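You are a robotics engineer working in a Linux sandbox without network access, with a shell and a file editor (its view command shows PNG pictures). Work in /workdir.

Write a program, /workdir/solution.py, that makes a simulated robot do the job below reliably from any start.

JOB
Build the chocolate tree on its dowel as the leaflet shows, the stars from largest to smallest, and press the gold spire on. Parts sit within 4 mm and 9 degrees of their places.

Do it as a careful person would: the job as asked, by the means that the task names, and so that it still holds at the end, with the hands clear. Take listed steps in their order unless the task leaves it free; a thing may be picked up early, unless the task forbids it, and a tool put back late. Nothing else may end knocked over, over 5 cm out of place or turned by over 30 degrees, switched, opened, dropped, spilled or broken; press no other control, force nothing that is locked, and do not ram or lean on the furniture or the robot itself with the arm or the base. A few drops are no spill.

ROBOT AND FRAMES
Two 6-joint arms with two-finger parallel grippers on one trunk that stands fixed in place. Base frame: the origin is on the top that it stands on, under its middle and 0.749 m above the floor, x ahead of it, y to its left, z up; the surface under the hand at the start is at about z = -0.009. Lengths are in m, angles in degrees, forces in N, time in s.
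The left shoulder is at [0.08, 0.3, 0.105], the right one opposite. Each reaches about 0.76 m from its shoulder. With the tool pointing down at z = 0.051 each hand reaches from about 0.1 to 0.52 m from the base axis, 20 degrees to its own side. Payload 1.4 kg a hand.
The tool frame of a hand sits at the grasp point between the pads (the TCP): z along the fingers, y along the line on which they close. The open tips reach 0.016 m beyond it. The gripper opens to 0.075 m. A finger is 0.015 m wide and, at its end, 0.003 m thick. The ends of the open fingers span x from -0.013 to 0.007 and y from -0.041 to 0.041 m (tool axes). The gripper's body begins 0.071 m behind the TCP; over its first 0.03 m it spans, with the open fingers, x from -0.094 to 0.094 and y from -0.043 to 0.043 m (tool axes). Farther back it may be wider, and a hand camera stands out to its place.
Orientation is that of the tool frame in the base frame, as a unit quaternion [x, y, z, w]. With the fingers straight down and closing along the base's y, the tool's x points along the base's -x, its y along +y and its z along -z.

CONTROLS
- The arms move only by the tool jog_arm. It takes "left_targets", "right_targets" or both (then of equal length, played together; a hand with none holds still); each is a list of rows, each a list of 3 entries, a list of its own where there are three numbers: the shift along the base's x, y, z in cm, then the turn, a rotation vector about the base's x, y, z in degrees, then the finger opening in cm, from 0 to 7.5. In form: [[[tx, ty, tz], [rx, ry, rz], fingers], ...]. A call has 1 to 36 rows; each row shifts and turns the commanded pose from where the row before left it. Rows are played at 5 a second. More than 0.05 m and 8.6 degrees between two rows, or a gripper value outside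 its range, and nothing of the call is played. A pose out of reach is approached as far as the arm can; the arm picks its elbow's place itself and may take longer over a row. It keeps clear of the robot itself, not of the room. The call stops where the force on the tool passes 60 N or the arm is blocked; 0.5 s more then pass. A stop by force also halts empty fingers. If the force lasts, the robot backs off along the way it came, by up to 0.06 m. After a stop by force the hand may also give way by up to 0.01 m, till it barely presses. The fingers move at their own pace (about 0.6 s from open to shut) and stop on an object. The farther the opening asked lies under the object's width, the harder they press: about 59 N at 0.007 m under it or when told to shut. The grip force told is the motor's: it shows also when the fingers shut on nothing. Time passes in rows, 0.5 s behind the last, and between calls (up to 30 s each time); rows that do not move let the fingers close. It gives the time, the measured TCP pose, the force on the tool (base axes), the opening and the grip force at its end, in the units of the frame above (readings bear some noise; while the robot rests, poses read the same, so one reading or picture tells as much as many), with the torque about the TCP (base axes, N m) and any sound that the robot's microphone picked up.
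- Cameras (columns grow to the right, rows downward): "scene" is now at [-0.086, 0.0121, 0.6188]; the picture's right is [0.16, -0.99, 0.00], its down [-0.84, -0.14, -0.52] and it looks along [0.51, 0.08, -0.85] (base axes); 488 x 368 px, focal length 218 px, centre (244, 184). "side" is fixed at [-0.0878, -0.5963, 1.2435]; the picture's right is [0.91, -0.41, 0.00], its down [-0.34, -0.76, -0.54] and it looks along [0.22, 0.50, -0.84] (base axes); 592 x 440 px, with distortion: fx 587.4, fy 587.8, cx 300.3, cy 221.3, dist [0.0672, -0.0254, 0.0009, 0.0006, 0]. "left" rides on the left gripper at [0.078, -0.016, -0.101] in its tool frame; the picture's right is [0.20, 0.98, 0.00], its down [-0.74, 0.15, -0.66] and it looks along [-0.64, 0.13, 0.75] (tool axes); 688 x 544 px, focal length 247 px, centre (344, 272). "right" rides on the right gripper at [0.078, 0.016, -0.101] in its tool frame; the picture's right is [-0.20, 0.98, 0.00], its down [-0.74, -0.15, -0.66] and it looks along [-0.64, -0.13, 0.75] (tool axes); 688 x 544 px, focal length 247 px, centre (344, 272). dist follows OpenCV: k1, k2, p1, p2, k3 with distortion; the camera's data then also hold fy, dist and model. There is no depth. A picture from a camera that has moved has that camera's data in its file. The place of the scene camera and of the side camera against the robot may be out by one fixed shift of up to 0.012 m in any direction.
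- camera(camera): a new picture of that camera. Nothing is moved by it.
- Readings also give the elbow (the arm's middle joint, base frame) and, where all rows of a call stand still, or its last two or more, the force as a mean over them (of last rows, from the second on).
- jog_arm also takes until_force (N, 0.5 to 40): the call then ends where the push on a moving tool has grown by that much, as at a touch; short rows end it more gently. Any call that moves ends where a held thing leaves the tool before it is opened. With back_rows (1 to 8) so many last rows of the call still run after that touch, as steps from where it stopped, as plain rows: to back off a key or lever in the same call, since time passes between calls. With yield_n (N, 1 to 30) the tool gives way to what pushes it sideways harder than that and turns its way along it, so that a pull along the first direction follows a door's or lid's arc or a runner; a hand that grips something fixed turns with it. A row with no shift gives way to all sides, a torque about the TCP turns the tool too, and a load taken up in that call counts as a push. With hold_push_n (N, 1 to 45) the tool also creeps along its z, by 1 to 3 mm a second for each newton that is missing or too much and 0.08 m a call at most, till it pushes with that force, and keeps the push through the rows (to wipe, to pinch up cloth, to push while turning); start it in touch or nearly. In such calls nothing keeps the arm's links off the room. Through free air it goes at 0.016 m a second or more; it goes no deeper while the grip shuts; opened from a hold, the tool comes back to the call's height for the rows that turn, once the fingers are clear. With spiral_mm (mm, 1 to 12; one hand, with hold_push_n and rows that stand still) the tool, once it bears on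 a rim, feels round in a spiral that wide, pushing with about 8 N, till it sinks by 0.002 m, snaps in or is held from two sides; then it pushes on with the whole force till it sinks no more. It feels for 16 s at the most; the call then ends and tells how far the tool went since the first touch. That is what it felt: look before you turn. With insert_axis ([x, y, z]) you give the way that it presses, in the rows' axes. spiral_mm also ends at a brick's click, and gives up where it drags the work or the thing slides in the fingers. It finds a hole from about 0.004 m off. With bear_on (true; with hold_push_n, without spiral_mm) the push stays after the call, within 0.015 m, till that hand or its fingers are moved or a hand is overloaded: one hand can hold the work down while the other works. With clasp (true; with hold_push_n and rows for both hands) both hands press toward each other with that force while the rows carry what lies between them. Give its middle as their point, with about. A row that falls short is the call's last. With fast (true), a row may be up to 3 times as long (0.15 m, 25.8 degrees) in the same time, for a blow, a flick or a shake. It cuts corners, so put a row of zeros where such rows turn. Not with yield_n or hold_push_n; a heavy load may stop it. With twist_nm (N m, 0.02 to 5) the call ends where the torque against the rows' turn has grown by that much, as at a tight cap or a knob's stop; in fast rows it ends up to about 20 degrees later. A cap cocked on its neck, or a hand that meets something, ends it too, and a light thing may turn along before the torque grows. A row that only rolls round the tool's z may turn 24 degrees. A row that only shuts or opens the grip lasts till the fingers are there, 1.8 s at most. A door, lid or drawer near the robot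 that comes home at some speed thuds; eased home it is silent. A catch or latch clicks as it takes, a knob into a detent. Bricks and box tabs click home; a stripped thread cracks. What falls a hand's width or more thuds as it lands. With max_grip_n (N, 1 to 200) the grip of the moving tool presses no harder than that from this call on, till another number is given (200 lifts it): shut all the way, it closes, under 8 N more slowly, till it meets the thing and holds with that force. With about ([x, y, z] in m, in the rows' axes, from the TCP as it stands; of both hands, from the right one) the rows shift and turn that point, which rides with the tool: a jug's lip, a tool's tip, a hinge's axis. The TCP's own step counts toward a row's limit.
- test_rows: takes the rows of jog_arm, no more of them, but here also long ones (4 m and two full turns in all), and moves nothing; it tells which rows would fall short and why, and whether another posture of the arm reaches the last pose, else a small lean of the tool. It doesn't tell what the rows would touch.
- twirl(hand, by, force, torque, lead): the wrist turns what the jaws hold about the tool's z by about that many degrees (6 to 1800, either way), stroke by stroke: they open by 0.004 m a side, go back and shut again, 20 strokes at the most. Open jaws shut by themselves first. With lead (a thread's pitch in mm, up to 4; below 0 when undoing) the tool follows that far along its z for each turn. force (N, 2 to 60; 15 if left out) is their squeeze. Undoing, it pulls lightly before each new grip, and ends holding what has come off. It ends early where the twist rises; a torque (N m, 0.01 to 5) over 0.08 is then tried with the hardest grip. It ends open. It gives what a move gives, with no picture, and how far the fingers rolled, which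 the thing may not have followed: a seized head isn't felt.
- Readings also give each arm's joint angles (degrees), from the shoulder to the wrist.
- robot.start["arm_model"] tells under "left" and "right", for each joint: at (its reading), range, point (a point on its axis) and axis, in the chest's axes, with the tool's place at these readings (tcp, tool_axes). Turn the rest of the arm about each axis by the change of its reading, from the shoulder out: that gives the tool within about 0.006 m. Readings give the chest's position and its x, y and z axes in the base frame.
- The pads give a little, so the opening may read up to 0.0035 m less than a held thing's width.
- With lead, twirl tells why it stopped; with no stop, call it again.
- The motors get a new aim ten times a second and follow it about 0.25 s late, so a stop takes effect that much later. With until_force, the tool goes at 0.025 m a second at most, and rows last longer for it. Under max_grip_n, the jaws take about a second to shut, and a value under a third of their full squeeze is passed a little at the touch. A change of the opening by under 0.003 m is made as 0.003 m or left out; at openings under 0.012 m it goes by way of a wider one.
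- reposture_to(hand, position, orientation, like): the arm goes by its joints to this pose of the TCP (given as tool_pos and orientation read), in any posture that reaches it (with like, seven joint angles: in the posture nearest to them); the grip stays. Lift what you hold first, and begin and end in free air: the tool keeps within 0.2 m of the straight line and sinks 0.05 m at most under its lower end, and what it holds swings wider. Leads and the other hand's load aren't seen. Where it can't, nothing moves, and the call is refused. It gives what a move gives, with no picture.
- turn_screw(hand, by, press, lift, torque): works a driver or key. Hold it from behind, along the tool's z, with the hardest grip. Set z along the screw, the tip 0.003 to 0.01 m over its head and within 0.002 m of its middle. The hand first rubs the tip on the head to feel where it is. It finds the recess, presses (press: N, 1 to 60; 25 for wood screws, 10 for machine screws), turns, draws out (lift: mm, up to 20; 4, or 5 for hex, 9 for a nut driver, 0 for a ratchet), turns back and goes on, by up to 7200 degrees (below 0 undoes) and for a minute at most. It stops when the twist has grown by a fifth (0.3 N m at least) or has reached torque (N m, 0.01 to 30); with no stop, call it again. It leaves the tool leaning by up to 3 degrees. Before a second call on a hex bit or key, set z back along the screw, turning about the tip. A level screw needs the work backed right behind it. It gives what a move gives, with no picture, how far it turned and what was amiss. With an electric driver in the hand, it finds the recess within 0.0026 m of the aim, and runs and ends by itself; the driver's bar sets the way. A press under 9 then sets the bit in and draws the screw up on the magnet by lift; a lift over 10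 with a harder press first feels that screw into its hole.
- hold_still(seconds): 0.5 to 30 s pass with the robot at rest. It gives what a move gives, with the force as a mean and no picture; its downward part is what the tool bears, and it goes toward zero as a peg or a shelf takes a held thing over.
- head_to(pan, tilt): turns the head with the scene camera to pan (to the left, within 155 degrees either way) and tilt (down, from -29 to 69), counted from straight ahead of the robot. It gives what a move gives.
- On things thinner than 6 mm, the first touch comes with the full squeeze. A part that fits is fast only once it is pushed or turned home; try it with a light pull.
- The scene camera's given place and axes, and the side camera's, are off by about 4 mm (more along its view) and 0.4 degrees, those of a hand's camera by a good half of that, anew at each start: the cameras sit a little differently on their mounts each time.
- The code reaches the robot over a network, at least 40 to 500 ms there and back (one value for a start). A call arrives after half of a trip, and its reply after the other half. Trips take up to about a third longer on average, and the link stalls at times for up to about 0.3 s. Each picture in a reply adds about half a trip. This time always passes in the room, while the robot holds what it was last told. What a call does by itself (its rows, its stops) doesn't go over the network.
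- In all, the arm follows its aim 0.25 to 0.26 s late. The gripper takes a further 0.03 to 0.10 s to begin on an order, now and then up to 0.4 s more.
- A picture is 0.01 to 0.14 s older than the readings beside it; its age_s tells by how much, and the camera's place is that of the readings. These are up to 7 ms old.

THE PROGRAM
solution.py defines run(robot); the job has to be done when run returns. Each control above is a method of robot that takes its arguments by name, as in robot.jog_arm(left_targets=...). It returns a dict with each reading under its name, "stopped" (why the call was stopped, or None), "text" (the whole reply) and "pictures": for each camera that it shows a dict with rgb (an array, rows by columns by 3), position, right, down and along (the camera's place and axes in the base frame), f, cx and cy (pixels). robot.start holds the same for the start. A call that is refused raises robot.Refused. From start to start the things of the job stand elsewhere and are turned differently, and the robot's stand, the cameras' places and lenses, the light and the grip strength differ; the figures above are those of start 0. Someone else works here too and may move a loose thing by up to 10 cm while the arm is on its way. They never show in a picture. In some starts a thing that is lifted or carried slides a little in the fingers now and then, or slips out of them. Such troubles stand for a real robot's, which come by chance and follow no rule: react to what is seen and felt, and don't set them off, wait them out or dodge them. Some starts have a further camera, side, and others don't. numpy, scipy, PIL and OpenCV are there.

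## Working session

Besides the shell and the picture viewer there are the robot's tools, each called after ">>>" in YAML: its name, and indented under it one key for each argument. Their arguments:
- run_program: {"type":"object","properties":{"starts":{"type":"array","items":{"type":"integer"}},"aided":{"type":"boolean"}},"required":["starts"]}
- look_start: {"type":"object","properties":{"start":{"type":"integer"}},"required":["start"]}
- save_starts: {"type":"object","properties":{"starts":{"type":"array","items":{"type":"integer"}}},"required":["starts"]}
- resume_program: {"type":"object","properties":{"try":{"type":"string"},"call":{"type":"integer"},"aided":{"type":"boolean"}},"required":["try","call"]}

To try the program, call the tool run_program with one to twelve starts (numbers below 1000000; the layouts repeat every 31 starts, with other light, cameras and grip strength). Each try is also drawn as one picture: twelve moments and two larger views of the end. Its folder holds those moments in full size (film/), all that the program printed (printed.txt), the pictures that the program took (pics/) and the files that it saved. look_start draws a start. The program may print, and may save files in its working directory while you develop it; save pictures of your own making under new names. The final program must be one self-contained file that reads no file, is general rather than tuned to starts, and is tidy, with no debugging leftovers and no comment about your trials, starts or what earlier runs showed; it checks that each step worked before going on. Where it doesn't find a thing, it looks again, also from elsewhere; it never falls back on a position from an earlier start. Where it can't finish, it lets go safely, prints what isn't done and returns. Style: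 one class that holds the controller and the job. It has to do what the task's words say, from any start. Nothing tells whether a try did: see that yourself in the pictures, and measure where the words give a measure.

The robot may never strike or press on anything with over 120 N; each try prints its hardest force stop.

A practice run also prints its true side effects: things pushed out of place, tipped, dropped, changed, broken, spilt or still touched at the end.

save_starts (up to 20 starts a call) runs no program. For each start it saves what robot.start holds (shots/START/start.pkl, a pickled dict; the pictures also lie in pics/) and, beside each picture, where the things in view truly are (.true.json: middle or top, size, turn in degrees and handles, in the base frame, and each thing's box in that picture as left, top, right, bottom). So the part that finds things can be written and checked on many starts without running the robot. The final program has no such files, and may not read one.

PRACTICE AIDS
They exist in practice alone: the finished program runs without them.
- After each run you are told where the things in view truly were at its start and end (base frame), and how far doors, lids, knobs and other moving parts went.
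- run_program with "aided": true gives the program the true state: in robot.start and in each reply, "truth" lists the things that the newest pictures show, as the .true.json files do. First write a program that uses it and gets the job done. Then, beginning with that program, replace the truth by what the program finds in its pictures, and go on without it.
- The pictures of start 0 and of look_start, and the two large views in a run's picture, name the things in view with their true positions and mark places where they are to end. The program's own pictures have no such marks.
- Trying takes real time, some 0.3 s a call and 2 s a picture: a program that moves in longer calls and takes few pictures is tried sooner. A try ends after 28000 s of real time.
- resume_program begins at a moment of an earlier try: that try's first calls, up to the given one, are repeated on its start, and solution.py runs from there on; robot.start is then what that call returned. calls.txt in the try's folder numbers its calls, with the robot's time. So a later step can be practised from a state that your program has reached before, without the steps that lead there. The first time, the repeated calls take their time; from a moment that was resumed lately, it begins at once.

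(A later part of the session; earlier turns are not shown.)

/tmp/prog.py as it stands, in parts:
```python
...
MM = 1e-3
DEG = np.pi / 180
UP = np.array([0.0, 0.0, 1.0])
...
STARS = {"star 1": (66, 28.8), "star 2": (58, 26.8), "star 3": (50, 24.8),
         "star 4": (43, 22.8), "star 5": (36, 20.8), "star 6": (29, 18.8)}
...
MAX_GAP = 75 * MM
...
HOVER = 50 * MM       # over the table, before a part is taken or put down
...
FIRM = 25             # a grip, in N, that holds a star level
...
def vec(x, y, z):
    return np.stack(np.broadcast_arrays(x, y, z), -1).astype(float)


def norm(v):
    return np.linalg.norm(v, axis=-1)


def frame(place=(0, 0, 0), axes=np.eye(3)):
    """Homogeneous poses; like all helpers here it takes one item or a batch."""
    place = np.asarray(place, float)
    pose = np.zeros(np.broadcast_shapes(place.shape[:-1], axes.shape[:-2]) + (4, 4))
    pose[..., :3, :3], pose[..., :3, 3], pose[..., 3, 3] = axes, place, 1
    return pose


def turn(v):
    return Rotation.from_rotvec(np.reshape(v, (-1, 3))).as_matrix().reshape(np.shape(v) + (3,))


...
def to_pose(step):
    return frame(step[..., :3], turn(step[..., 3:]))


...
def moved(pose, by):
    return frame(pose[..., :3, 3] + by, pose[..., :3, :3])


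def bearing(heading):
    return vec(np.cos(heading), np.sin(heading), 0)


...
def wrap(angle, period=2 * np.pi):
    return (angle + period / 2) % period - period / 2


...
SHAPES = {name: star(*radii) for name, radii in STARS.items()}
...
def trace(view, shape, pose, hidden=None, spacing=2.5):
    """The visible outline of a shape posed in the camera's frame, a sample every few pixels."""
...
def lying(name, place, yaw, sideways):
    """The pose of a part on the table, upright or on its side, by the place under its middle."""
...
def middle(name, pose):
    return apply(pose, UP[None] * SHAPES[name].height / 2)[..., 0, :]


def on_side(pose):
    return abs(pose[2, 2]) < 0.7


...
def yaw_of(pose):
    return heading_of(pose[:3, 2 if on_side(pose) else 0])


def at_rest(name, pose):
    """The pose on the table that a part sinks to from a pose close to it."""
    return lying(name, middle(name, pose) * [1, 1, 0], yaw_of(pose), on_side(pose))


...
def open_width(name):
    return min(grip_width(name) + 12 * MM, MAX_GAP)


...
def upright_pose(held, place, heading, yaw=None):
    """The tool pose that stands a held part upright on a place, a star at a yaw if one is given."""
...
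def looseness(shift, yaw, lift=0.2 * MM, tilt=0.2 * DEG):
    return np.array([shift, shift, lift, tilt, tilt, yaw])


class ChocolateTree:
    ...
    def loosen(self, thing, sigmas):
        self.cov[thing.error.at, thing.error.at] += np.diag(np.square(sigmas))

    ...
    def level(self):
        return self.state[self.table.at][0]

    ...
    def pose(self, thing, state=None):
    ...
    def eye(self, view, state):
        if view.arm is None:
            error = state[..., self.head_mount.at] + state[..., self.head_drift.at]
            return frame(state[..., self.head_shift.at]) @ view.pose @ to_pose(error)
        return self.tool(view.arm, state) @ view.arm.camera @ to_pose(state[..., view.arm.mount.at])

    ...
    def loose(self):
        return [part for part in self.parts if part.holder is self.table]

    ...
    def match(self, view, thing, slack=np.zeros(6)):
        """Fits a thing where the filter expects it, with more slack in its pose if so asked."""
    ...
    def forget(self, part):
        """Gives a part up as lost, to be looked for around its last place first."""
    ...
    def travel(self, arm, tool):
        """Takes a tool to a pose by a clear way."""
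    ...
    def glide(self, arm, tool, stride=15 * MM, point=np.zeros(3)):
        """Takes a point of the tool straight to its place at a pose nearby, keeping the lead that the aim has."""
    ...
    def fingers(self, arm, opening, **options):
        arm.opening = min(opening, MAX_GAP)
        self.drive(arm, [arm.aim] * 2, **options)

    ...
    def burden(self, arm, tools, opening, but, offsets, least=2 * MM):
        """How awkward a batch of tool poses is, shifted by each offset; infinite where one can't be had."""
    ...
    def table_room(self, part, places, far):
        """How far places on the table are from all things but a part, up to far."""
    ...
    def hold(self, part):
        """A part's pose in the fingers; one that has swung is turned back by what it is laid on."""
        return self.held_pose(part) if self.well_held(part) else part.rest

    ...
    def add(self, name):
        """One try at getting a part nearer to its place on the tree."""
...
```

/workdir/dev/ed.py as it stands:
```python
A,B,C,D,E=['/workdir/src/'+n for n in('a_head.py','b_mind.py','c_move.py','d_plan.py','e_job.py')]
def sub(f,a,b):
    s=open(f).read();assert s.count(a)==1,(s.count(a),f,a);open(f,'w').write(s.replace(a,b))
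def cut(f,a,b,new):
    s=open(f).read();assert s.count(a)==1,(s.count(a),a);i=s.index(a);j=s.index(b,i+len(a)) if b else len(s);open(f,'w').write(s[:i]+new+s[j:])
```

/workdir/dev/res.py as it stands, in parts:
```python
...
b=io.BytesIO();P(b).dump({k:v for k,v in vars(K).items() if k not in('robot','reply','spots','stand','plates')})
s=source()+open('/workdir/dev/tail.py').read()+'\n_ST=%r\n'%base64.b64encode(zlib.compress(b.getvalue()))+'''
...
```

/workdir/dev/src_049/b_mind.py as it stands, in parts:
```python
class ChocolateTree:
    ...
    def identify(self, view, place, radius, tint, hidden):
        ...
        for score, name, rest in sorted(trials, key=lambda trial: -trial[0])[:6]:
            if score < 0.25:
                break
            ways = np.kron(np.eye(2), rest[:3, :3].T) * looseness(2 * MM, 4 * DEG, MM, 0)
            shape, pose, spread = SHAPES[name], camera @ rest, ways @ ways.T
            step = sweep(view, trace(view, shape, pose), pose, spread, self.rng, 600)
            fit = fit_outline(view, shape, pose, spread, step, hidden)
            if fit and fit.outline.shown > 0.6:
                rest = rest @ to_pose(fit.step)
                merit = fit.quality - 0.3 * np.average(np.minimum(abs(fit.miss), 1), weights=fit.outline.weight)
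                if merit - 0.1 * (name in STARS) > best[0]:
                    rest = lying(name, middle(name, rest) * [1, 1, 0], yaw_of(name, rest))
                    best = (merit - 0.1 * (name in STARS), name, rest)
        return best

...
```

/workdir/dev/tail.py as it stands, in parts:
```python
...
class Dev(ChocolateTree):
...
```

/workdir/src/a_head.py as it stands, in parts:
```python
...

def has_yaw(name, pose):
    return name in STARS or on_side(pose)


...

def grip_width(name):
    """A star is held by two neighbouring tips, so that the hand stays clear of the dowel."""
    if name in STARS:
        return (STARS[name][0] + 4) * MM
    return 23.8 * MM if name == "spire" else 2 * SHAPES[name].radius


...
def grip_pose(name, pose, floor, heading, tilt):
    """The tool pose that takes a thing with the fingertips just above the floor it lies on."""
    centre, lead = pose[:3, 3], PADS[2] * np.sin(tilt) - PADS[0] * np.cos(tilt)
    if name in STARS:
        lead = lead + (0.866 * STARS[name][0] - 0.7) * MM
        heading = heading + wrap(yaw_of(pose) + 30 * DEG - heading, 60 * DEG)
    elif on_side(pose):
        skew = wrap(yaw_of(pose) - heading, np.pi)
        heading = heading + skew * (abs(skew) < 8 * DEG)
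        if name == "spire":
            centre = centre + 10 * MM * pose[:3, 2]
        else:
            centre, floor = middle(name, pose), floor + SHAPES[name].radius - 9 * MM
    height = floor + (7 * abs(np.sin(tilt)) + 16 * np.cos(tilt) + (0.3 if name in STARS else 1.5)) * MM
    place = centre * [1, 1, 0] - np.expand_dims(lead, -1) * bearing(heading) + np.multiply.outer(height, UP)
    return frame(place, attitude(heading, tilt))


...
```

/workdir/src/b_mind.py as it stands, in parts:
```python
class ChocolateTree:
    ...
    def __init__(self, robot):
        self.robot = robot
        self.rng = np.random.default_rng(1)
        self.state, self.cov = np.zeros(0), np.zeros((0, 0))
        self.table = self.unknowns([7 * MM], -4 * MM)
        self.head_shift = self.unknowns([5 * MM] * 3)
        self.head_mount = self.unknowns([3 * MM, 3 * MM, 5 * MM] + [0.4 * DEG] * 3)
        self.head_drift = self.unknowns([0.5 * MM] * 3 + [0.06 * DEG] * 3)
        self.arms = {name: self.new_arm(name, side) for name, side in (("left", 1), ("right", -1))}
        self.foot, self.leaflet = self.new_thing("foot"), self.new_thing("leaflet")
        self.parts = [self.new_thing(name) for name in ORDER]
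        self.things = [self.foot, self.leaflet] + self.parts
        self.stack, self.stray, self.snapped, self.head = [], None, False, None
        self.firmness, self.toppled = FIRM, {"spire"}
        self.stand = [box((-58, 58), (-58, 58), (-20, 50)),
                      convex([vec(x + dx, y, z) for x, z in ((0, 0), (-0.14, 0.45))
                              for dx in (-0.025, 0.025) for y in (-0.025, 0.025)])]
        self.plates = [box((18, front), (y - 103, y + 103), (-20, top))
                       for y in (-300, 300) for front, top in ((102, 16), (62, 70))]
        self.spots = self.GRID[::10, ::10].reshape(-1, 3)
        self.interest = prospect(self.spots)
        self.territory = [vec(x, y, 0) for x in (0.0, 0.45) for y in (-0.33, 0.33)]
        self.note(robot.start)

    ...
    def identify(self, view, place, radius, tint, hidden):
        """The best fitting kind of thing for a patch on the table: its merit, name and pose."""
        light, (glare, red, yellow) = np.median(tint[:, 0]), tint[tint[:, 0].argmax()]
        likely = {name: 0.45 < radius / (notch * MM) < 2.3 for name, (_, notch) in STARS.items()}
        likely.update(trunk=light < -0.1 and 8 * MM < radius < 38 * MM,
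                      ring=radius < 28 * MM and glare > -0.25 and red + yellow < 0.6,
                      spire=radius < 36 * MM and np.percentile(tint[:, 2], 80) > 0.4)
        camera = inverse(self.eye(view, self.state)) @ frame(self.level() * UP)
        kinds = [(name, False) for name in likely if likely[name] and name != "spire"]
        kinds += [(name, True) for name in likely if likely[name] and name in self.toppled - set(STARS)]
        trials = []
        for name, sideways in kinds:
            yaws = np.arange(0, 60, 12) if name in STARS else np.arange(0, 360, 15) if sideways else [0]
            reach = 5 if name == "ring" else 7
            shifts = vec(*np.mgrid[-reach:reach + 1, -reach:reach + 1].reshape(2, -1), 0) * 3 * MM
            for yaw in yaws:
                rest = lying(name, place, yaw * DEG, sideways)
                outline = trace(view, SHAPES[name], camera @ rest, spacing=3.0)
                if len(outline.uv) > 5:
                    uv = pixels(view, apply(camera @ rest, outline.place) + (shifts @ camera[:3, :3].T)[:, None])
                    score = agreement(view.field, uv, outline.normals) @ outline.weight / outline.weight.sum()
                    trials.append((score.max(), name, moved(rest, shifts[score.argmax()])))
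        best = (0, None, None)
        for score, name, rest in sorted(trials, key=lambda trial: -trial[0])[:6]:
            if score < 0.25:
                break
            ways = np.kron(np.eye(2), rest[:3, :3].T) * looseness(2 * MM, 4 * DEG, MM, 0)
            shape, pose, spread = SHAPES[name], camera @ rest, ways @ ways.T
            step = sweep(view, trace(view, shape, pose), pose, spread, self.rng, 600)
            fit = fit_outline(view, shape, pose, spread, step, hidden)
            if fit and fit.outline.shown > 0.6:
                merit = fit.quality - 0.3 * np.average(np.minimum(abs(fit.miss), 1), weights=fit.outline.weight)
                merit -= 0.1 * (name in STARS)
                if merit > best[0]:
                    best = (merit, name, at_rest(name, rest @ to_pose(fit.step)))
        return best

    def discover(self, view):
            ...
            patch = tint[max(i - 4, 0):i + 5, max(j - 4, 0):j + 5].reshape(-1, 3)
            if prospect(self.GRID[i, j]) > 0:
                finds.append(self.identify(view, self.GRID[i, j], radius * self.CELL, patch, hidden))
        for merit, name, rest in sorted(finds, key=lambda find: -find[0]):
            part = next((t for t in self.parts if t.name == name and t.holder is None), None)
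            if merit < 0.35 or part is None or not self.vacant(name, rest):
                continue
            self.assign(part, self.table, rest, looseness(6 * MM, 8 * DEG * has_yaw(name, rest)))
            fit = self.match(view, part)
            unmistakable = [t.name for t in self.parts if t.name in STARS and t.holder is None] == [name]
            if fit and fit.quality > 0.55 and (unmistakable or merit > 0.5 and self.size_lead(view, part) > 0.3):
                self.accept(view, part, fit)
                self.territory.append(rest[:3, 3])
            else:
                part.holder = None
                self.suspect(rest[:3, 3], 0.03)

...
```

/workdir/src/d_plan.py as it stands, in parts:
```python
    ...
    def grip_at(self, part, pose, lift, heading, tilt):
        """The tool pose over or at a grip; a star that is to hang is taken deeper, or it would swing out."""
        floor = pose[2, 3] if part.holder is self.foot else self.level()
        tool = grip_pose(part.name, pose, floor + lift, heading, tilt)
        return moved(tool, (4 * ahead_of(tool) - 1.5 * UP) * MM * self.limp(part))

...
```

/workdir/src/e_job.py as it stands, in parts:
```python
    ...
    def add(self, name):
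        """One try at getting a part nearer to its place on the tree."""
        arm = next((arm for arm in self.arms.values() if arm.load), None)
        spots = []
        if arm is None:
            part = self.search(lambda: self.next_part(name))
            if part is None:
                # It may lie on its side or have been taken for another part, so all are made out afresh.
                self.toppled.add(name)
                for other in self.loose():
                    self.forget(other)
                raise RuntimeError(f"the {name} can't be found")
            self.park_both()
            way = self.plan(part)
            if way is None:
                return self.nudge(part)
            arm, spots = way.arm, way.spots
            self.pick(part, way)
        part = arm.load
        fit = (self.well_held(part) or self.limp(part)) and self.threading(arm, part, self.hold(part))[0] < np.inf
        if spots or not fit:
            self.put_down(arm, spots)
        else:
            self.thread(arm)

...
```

```bash
cd /workdir/dev; python - <<'E'
from ed import *
sub(A,'''def grip_width(name):''','''def postures(name, fallen):
    """How a part may lie over the origin; after a fall, a star may be propped up and others on their side."""
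    if name not in STARS:
        sideways = [lying(name, 0 * UP, yaw, True) for yaw in np.arange(0, 360, 15) * DEG]
        return sideways if name == "spire" else [np.eye(4)] + sideways * fallen
    props = [np.eye(4)] + fallen * [frame(0.88 * SHAPES[name].radius * np.sin(tilt) * UP, turn(tilt * bearing(way)))
                                    for tilt in np.array([8, 14]) * DEG for way in np.arange(0, 360, 30) * DEG]
    return [prop @ frame(axes=turn(yaw * UP)) for prop in props for yaw in np.arange(0, 60, 12) * DEG]


def grip_width(name):''')
sub(A,'''        lead = lead + (0.866 * STARS[name][0] - 0.7) * MM
        heading = heading + wrap(yaw_of(pose) + 30 * DEG - heading, 60 * DEG)
''','''        reach = (0.866 * STARS[name][0] - 0.7) * MM
        heading = heading + wrap(yaw_of(pose) + 30 * DEG - heading, 60 * DEG)
        slope = bearing(heading) @ pose[:3, 2]
        centre, lead, floor = middle(name, pose), lead + reach * np.sqrt(1 - slope ** 2), floor + reach * slope
''')
sub(D,'floor = pose[2, 3] if part.holder is self.foot else self.level()','floor = pose[2, 3] if part.name in STARS else self.level()')
cut(B,'        kinds = [(name, False)','                outline = trace(view, SHAPES[name], camera','''        fallen = {part.name for part in self.parts if part.holder is None} & self.fallen
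        trials = []
        for name in filter(likely.get, likely):
            reach = 5 if name == "ring" else 7
            shifts = vec(*np.mgrid[-reach:reach + 1, -reach:reach + 1].reshape(2, -1), 0) * 3 * MM
            for rest in moved(np.array(postures(name, name in fallen)), place):
''')
sub(B,'''            ways = np.kron(np.eye(2), rest[:3, :3].T) * looseness(2 * MM, 4 * DEG, MM, 0)
''','''            ways = np.kron(np.eye(2), rest[:3, :3].T) * looseness(2 * MM, 4 * DEG, MM, 3 * DEG * propped(rest))
''')
sub(B,'''                merit -= 0.1 * (name in STARS)
                if merit > best[0]:
                    best = (merit, name, at_rest(name, rest @ to_pose(fit.step)))
''','''                rest = rest @ to_pose(fit.step)
                merit -= 0.1 * (name in STARS) + 0.05 * propped(rest)
                if merit > best[0]:
                    best = (merit, name, rest if propped(rest) else at_rest(name, rest))
''')
sub(B,'''            fit = self.match(view, part)
            unmistakable''','''            self.loosen(part, looseness(0, 0, 2 * MM, 3 * DEG) * propped(rest))
            fit = self.match(view, part)
            unmistakable''')
sub(A,'''def has_yaw(''','''def propped(pose):
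    return not on_side(pose) and norm(pose[:2, 2]) > 3 * DEG


def has_yaw(''')
sub(B,'self.firmness, self.toppled = FIRM, {"spire"}','self.firmness, self.fallen = FIRM, set()')
sub(C,'self.toppled.add','self.fallen.add');sub(E,'self.toppled.add','self.fallen.add')
sub(E,'# It may lie on its side or have been','# It may lie askew or have been')
E
grep -n -e PLAN -e 'check_load' ../runs/062_start233/dev.txt | cut -c1-70 | head -18
cat > y3.py <<'E'
def _drop(s):
    arm=next(a for a in s.arms.values() if a.load);part=arm.load;held=s.hold(part)
    prop=min([t for t in s.loose()+[s.foot] if t.name==PROP],key=lambda t:norm(s.pose(t)[:3,3]-s.pose(part)[:3,3]))
    H=np.arange(0,360,10)*DEG;best=[]
    for d in H[::3]:
        T=upright_pose(held,s.pose(prop)[:3,3]+DIST*bearing(d)+(30*MM)*UP,H);c=s.burden(arm,T,open_width(part.name),[part],[0*UP,HOVER*UP],6*MM)
        best.append((c.min()-100*s.table_room(prop,(T[0]@held)[None,:3,3],.09)[0],T[c.argmin()]))
    T=min(best,key=lambda b:b[0])[1]
    s.travel(arm,moved(T,HOVER*UP));s.glide(arm,T);s.fallen.add(part.name);s.forget(part);arm.load=None;s.fingers(arm,MAX_GAP);s.glide(arm,moved(T,HOVER*UP));s.goal=len(s.stack)+1
Dev.get_bearings=_drop
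Dev.done=lambda s: len(s.stack)>=s.goal or s.robot.n>200
E
cd ..; (echo "PROP,DIST='ring',0.035"; cat dev/y3.py) > /tmp/y.py; N=$(grep -A8 'PLAN.*star 2' runs/062_start233/dev.txt | grep -m1 check_load | awk '{print $2}'); echo $N; python dev/res.py 062_start233 $N /tmp/y.py
```

```text
19:PLAN 54 t85 trunk right h45 a50 cost 2.6  [22.2 15.1]
23:  look 75 r check_load fits 7 known 15 | trunk q0.78 n62 | foot q0.
25:  look 81 r check_load fits 6 known 15 | trunk q0.93 n64 | foot q0.
33:PLAN 122 t158 star 1 right h39 a35 cost 0.0  [ 61.9 -13.8]
38:  look 146 r check_load fits 4 known 15 | star 1 q0.88 n215 | foot 
40:  look 152 r check_load fits 9 known 15 | star 1 q0.80 n215 | foot 
48:PLAN 193 t239 ring right h30 a50 cost 0.7  [37.  -6.3]
52:  look 213 r check_load fits 7 known 15 | ring q0.80 n73 | foot q0.
54:  look 219 r check_load fits 7 known 15 | ring q0.83 n77 | foot q0.
62:PLAN 264 t313 star 2 left h65 a35 cost 0.3  [29.7 37.7]
67:  look 287 l check_load fits 3 known 15 | star 2 q0.88 n203 | foot 
69:  look 293 l check_load fits 10 known 15 | star 2 q0.85 n202 | foot
77:PLAN 336 t388 ring right h60 a40 cost 0.3  [26.3 22.1]
81:  look 359 r check_load fits 5 known 15 | ring q0.80 n73 | foot q0.
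83:  look 365 r check_load fits 7 known 15 | ring q0.92 n75 | foot q0.
91:PLAN 410 t466 star 3 left h364 a35 cost 0.1  [44.5 28.7]
96:  look 431 l check_load fits 4 known 15 | star 3 q0.82 n174 | foot 
98:  look 437 l check_load fits 10 known 15 | star 3 q0.83 n174 | foot
287
```

```bash
cd /workdir; ls; ls dev src; diff -r dev/src_062 src | head -500
```

```text
__pycache__
dev
pics
runs
shots
solution.py
src
start0
v
dev:
007_start11.state
007_start25.state
007_start4.state
007_start8.state
band.py
base.py
bias.py
body.py
brief.py
calib.py
common.py
crop.py
dry.py
dry2.py
dry3.py
e1.py
e2.py
e3.py
e4.py
e5.py
e6.py
ed.py
errfit.py
errfit2.py
fing.py
fing2.py
first.py
gaps.py
gaps2.py
gl.py
ik.py
keep.pkl
kin.py
lay.py
lay.txt
lead.py
logs.py
map.py
merits.py
mk.sh
mkexp.py
moves.py
near.py
params.pkl
plot.py
pr.py
pr2.py
pr3.py
recall.py
rect.py
replay.py
res.py
shape.py
sheet.py
slides.py
slips.py
sp.py
sp2.py
src_018
src_029
src_031
src_037
src_049
src_062
stiff.py
t1.py
t19.py
t2.py
t29.py
t29b.py
t3.py
t39.py
t4.py
t5.py
t6.py
t7.py
t8.py
t9.py
tail.py
tall.py
tg.py
tg2.py
tint.py
tri.py
vis0.py
why.py
x1.py
x10.py
x11.py
x12.py
x2.py
x3.py
x4.py
x5.py
x6.py
x7.py
x8.py
x9.py
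y1.py
y2.py
y3.py
z1.py
z2.py
z3.py
z4.py
z5.py

src:
a_head.py
b_mind.py
c_move.py
d_plan.py
e_job.py
diff -r dev/src_062/a_head.py src/a_head.py
42a43
> MIDFIELD = np.array([0.33, 0.0, 0.0])  # where both arms reach well
549a551,554
> def propped(pose):
>     return not on_side(pose) and norm(pose[:2, 2]) > 3 * DEG
> 
> 
562a568,577
> def postures(name, fallen):
>     """How a part may lie over the origin; after a fall, a star may be propped up and others on their side."""
>     if name not in STARS:
>         sideways = [lying(name, 0 * UP, yaw, True) for yaw in np.arange(0, 360, 15) * DEG]
>         return sideways if name == "spire" else [np.eye(4)] + sideways * fallen
>     props = [np.eye(4)] + fallen * [frame(0.88 * SHAPES[name].radius * np.sin(tilt) * UP, turn(tilt * bearing(way)))
>                                     for tilt in np.array([8, 14]) * DEG for way in np.arange(0, 360, 30) * DEG]
>     return [prop @ frame(axes=turn(yaw * UP)) for prop in props for yaw in np.arange(0, 60, 12) * DEG]
> 
> 
587c602
<         lead = lead + (0.866 * STARS[name][0] - 0.7) * MM
---
>         reach = (0.866 * STARS[name][0] - 0.7) * MM
588a604,605
>         slope = bearing(heading) @ pose[:3, 2]
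>         centre, lead, floor = middle(name, pose), lead + reach * np.sqrt(1 - slope ** 2), floor + reach * slope
diff -r dev/src_062/b_mind.py src/b_mind.py
22c22
<         self.firmness, self.toppled = FIRM, {"spire"}
---
>         self.firmness, self.fallen = FIRM, set()
242c242
<         shaky = not good or fit.quality < 0.8 and any(thing is arm.load for arm in self.arms.values())
---
>         shaky = not good or fit.quality < 0.8 and thing.holder is view.arm
331,332c331
<         kinds = [(name, False) for name in likely if likely[name] and name != "spire"]
<         kinds += [(name, True) for name in likely if likely[name] and name in self.toppled - set(STARS)]
---
>         fallen = {part.name for part in self.parts if part.holder is None} & self.fallen
334,335c333
<         for name, sideways in kinds:
<             yaws = np.arange(0, 60, 12) if name in STARS else np.arange(0, 360, 15) if sideways else [0]
---
>         for name in filter(likely.get, likely):
338,339c336
<             for yaw in yaws:
<                 rest = lying(name, place, yaw * DEG, sideways)
---
>             for rest in moved(np.array(postures(name, name in fallen)), place):
349c346
<             ways = np.kron(np.eye(2), rest[:3, :3].T) * looseness(2 * MM, 4 * DEG, MM, 0)
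---
>             ways = np.kron(np.eye(2), rest[:3, :3].T) * looseness(2 * MM, 4 * DEG, MM, 3 * DEG * propped(rest))
355c352,353
<                 merit -= 0.1 * (name in STARS)
---
>                 rest = rest @ to_pose(fit.step)
>                 merit -= 0.1 * (name in STARS) + 0.05 * propped(rest)
357c355
<                     best = (merit, name, at_rest(name, rest @ to_pose(fit.step)))
---
>                     best = (merit, name, rest if propped(rest) else at_rest(name, rest))
385a384
>             self.loosen(part, looseness(0, 0, 2 * MM, 3 * DEG) * propped(rest))
diff -r dev/src_062/c_move.py src/c_move.py
158c158
<                 self.toppled.add(name)
---
>                 self.fallen.add(name)
243c243
<     def viewpoints(self, arm, targets, distances, tilts=(-10, 40), count=900):
---
>     def viewpoints(self, arm, targets, distances, tilts=(-10, 40), count=4000):
245c245
<         rng = self.rng
---
>         rng, spread = self.rng, np.clip(np.arange(count) / 1000, 1, 1.75)  # later ones serve where room is short
247c247
<         headings = heading_of(targets - arm_base(arm.side)) + rng.normal(size=count) * 40 * DEG
---
>         headings = heading_of(targets - arm_base(arm.side)) + rng.normal(size=count) * spread * 40 * DEG
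249c249
<         rays = vec(rng.uniform(-0.6, 0.6, count), rng.uniform(-0.75, -0.25, count), 1)
---
>         rays = vec(rng.uniform(-0.6, 0.6, count) * spread, rng.uniform(-0.75, -0.25, count), 1)
diff -r dev/src_062/d_plan.py src/d_plan.py
17c17
<         floor = pose[2, 3] if part.holder is self.foot else self.level()
---
>         floor = pose[2, 3] if part.name in STARS else self.level()
110,113c110,112
<     def free_spots(self, part):
<         """Places between the things where a part can lie in the open, the roomiest in the middle first."""
<         spots = self.spots[(abs(self.spots[:, 1]) < 0.42) & (abs(self.spots[:, 0] - 0.33) < 0.19)]
<         room = np.full(len(spots), 0.06 + part.shape.radius)
---
>     def table_room(self, part, places, far):
>         """How far places on the table are from all things but a part, up to far."""
>         room = np.full(places.shape[:-1], far)
116c115
<                 local = apply(inverse(self.pose(thing)), spots + (self.level() + 8 * MM) * UP)
---
>                 local = apply(inverse(self.pose(thing)), places * [1, 1, 0] + (self.level() + 8 * MM) * UP)
118,120c117,124
<                     room = np.minimum(room, (local @ piece.planes[:, :3].T + piece.planes[:, 3]).max(1))
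<         room -= max(part.shape.radius, part.shape.height / 2)
<         order = np.argsort(0.12 * norm(spots - [0.33, 0, 0]) - room + self.rng.uniform(0, 0.03, len(spots)))
---
>                     room = np.minimum(room, (local @ piece.planes[:, :3].T + piece.planes[:, 3]).max(-1))
>         return room
> 
>     def free_spots(self, part):
>         """Places between the things where a part can lie in the open, the roomiest in the middle first."""
>         spots = self.spots[(abs(self.spots - MIDFIELD)[:, :2] < [0.19, 0.42]).all(1)]
>         room = self.table_room(part, spots, 0.06 + part.shape.radius) - max(part.shape.radius, part.shape.height / 2)
>         order = np.argsort(0.12 * norm(spots - MIDFIELD) - room + self.rng.uniform(0, 0.03, len(spots)))
139c143
<         """How to get a part onto the dowel: a grip, with a spot to put it down first where that helps."""
---
>         """A grip that gets a part onto the dowel, by way of a spot on the table if that helps; None if hemmed in."""
149c153,155
<         for count, spot in enumerate(self.free_spots(part)[:60] if grips else []):
---
>         if not grips:
>             return None
>         for count, spot in enumerate(self.free_spots(part)[:60]):
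158a165,185
> 
>     def nudging(self, part):
>         """An arm, a pose for its shut fingers and a stroke from there that pushes a part into the open."""
>         centre = middle(part.name, self.pose(part))
>         rim = apply(self.pose(part), part.shape.edges[::5, :3]) - centre
>         axes = attitude(*(a.ravel() * DEG for a in np.meshgrid(np.arange(0, 360, 20), [0, 25, 48])))
>         options = []
>         for arm, way in product(self.arms.values(), bearing(np.arange(0, 360, 15) * DEG)):
>             room = self.table_room(part, centre + rim + np.outer([0, 0.01, 0.03, 0.06], way)[:, None], 0.04).min(1)
>             if room.min() >= min(room[0], 3 * MM):
>                 behind = 18 * MM - (rim @ way).min()
>                 start = (centre - behind * way) * [1, 1, 0] + (self.level() + 7 * MM) * UP
>                 tools, stroke = frame(start - 15 * MM * axes[..., 2], axes), (behind + 30 * MM) * way
>                 costs = self.burden(arm, tools, 0, [], [0 * UP, HOVER * UP])
>                 costs += self.burden(arm, tools, 0, [part], [stroke / 2, stroke], 5 * MM)
>                 costs += 30 * norm(centre + 0.06 * way - MIDFIELD) - 100 * room[-1] + self.rng.uniform(0, 1)
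>                 options.append((costs.min(), arm, tools[costs.argmin()], stroke))
>         cost, *nudge = min(options, key=lambda option: option[0], default=[np.inf])
>         if cost == np.inf:
>             raise RuntimeError(f"the fingers can't get at the {part.name}")
>         return nudge
diff -r dev/src_062/e_job.py src/e_job.py
155a156,168
>     def nudge(self, part):
>         """Slides a part that can't be gripped where it lies a little way over the table."""
>         arm, tool, stroke = self.nudging(part)
>         self.fingers(arm, 0, max_grip_n=FIRM)
>         self.travel(arm, moved(tool, HOVER * UP))
>         self.confirm(arm, part)
>         self.glide(arm, moved(tool, 3 * MM * UP))
>         self.settle(arm, tool, MM, tries=3)
>         self.glide(arm, moved(tool, stroke), 4 * MM)
>         self.forget(part)
>         self.glide(arm, moved(tool, 0.8 * stroke))
>         self.rise(arm, HOVER)
> 
201c214,215
<         for _ in range(4):
---
>         allowance = 0 * UP
>         for _ in range(5):
205c219
<                 self.confirm_tree(planned, mate, arm)
---
>                 self.confirm_tree(planned, arm, mate)
210,211c224,225
<             self.settle(arm, goal(above), 0.5 * MM, self.hold(part)[:3, 3])
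<             self.glide(arm, goal(entry_height(part.name)), 4 * MM)
---
>             self.settle(arm, moved(goal(above), allowance), 0.5 * MM, self.hold(part)[:3, 3])
>             self.glide(arm, moved(goal(entry_height(part.name)), allowance), 4 * MM)
213a228,230
>             # The next try aims a little against the way that this one went astray.
>             astray = self.offset(part) * [1, 1, 0]
>             allowance = 0.6 * allowance - astray * min(0.6, 1.6 * MM / norm(astray))
245c262
<         centred = norm(aside) < max(3 * MM, -height / 2.5)
---
>         centred = norm(aside) < max(3 * MM, -0.7 * height)
356,357c373,374
<                 # It may lie on its side or have been taken for another part, so all are made out afresh.
<                 self.toppled.add(name)
---
>                 # It may lie askew or have been taken for another part, so all are made out afresh.
>                 self.fallen.add(name)
362a380,381
>             if way is None:
>                 return self.nudge(part)
```

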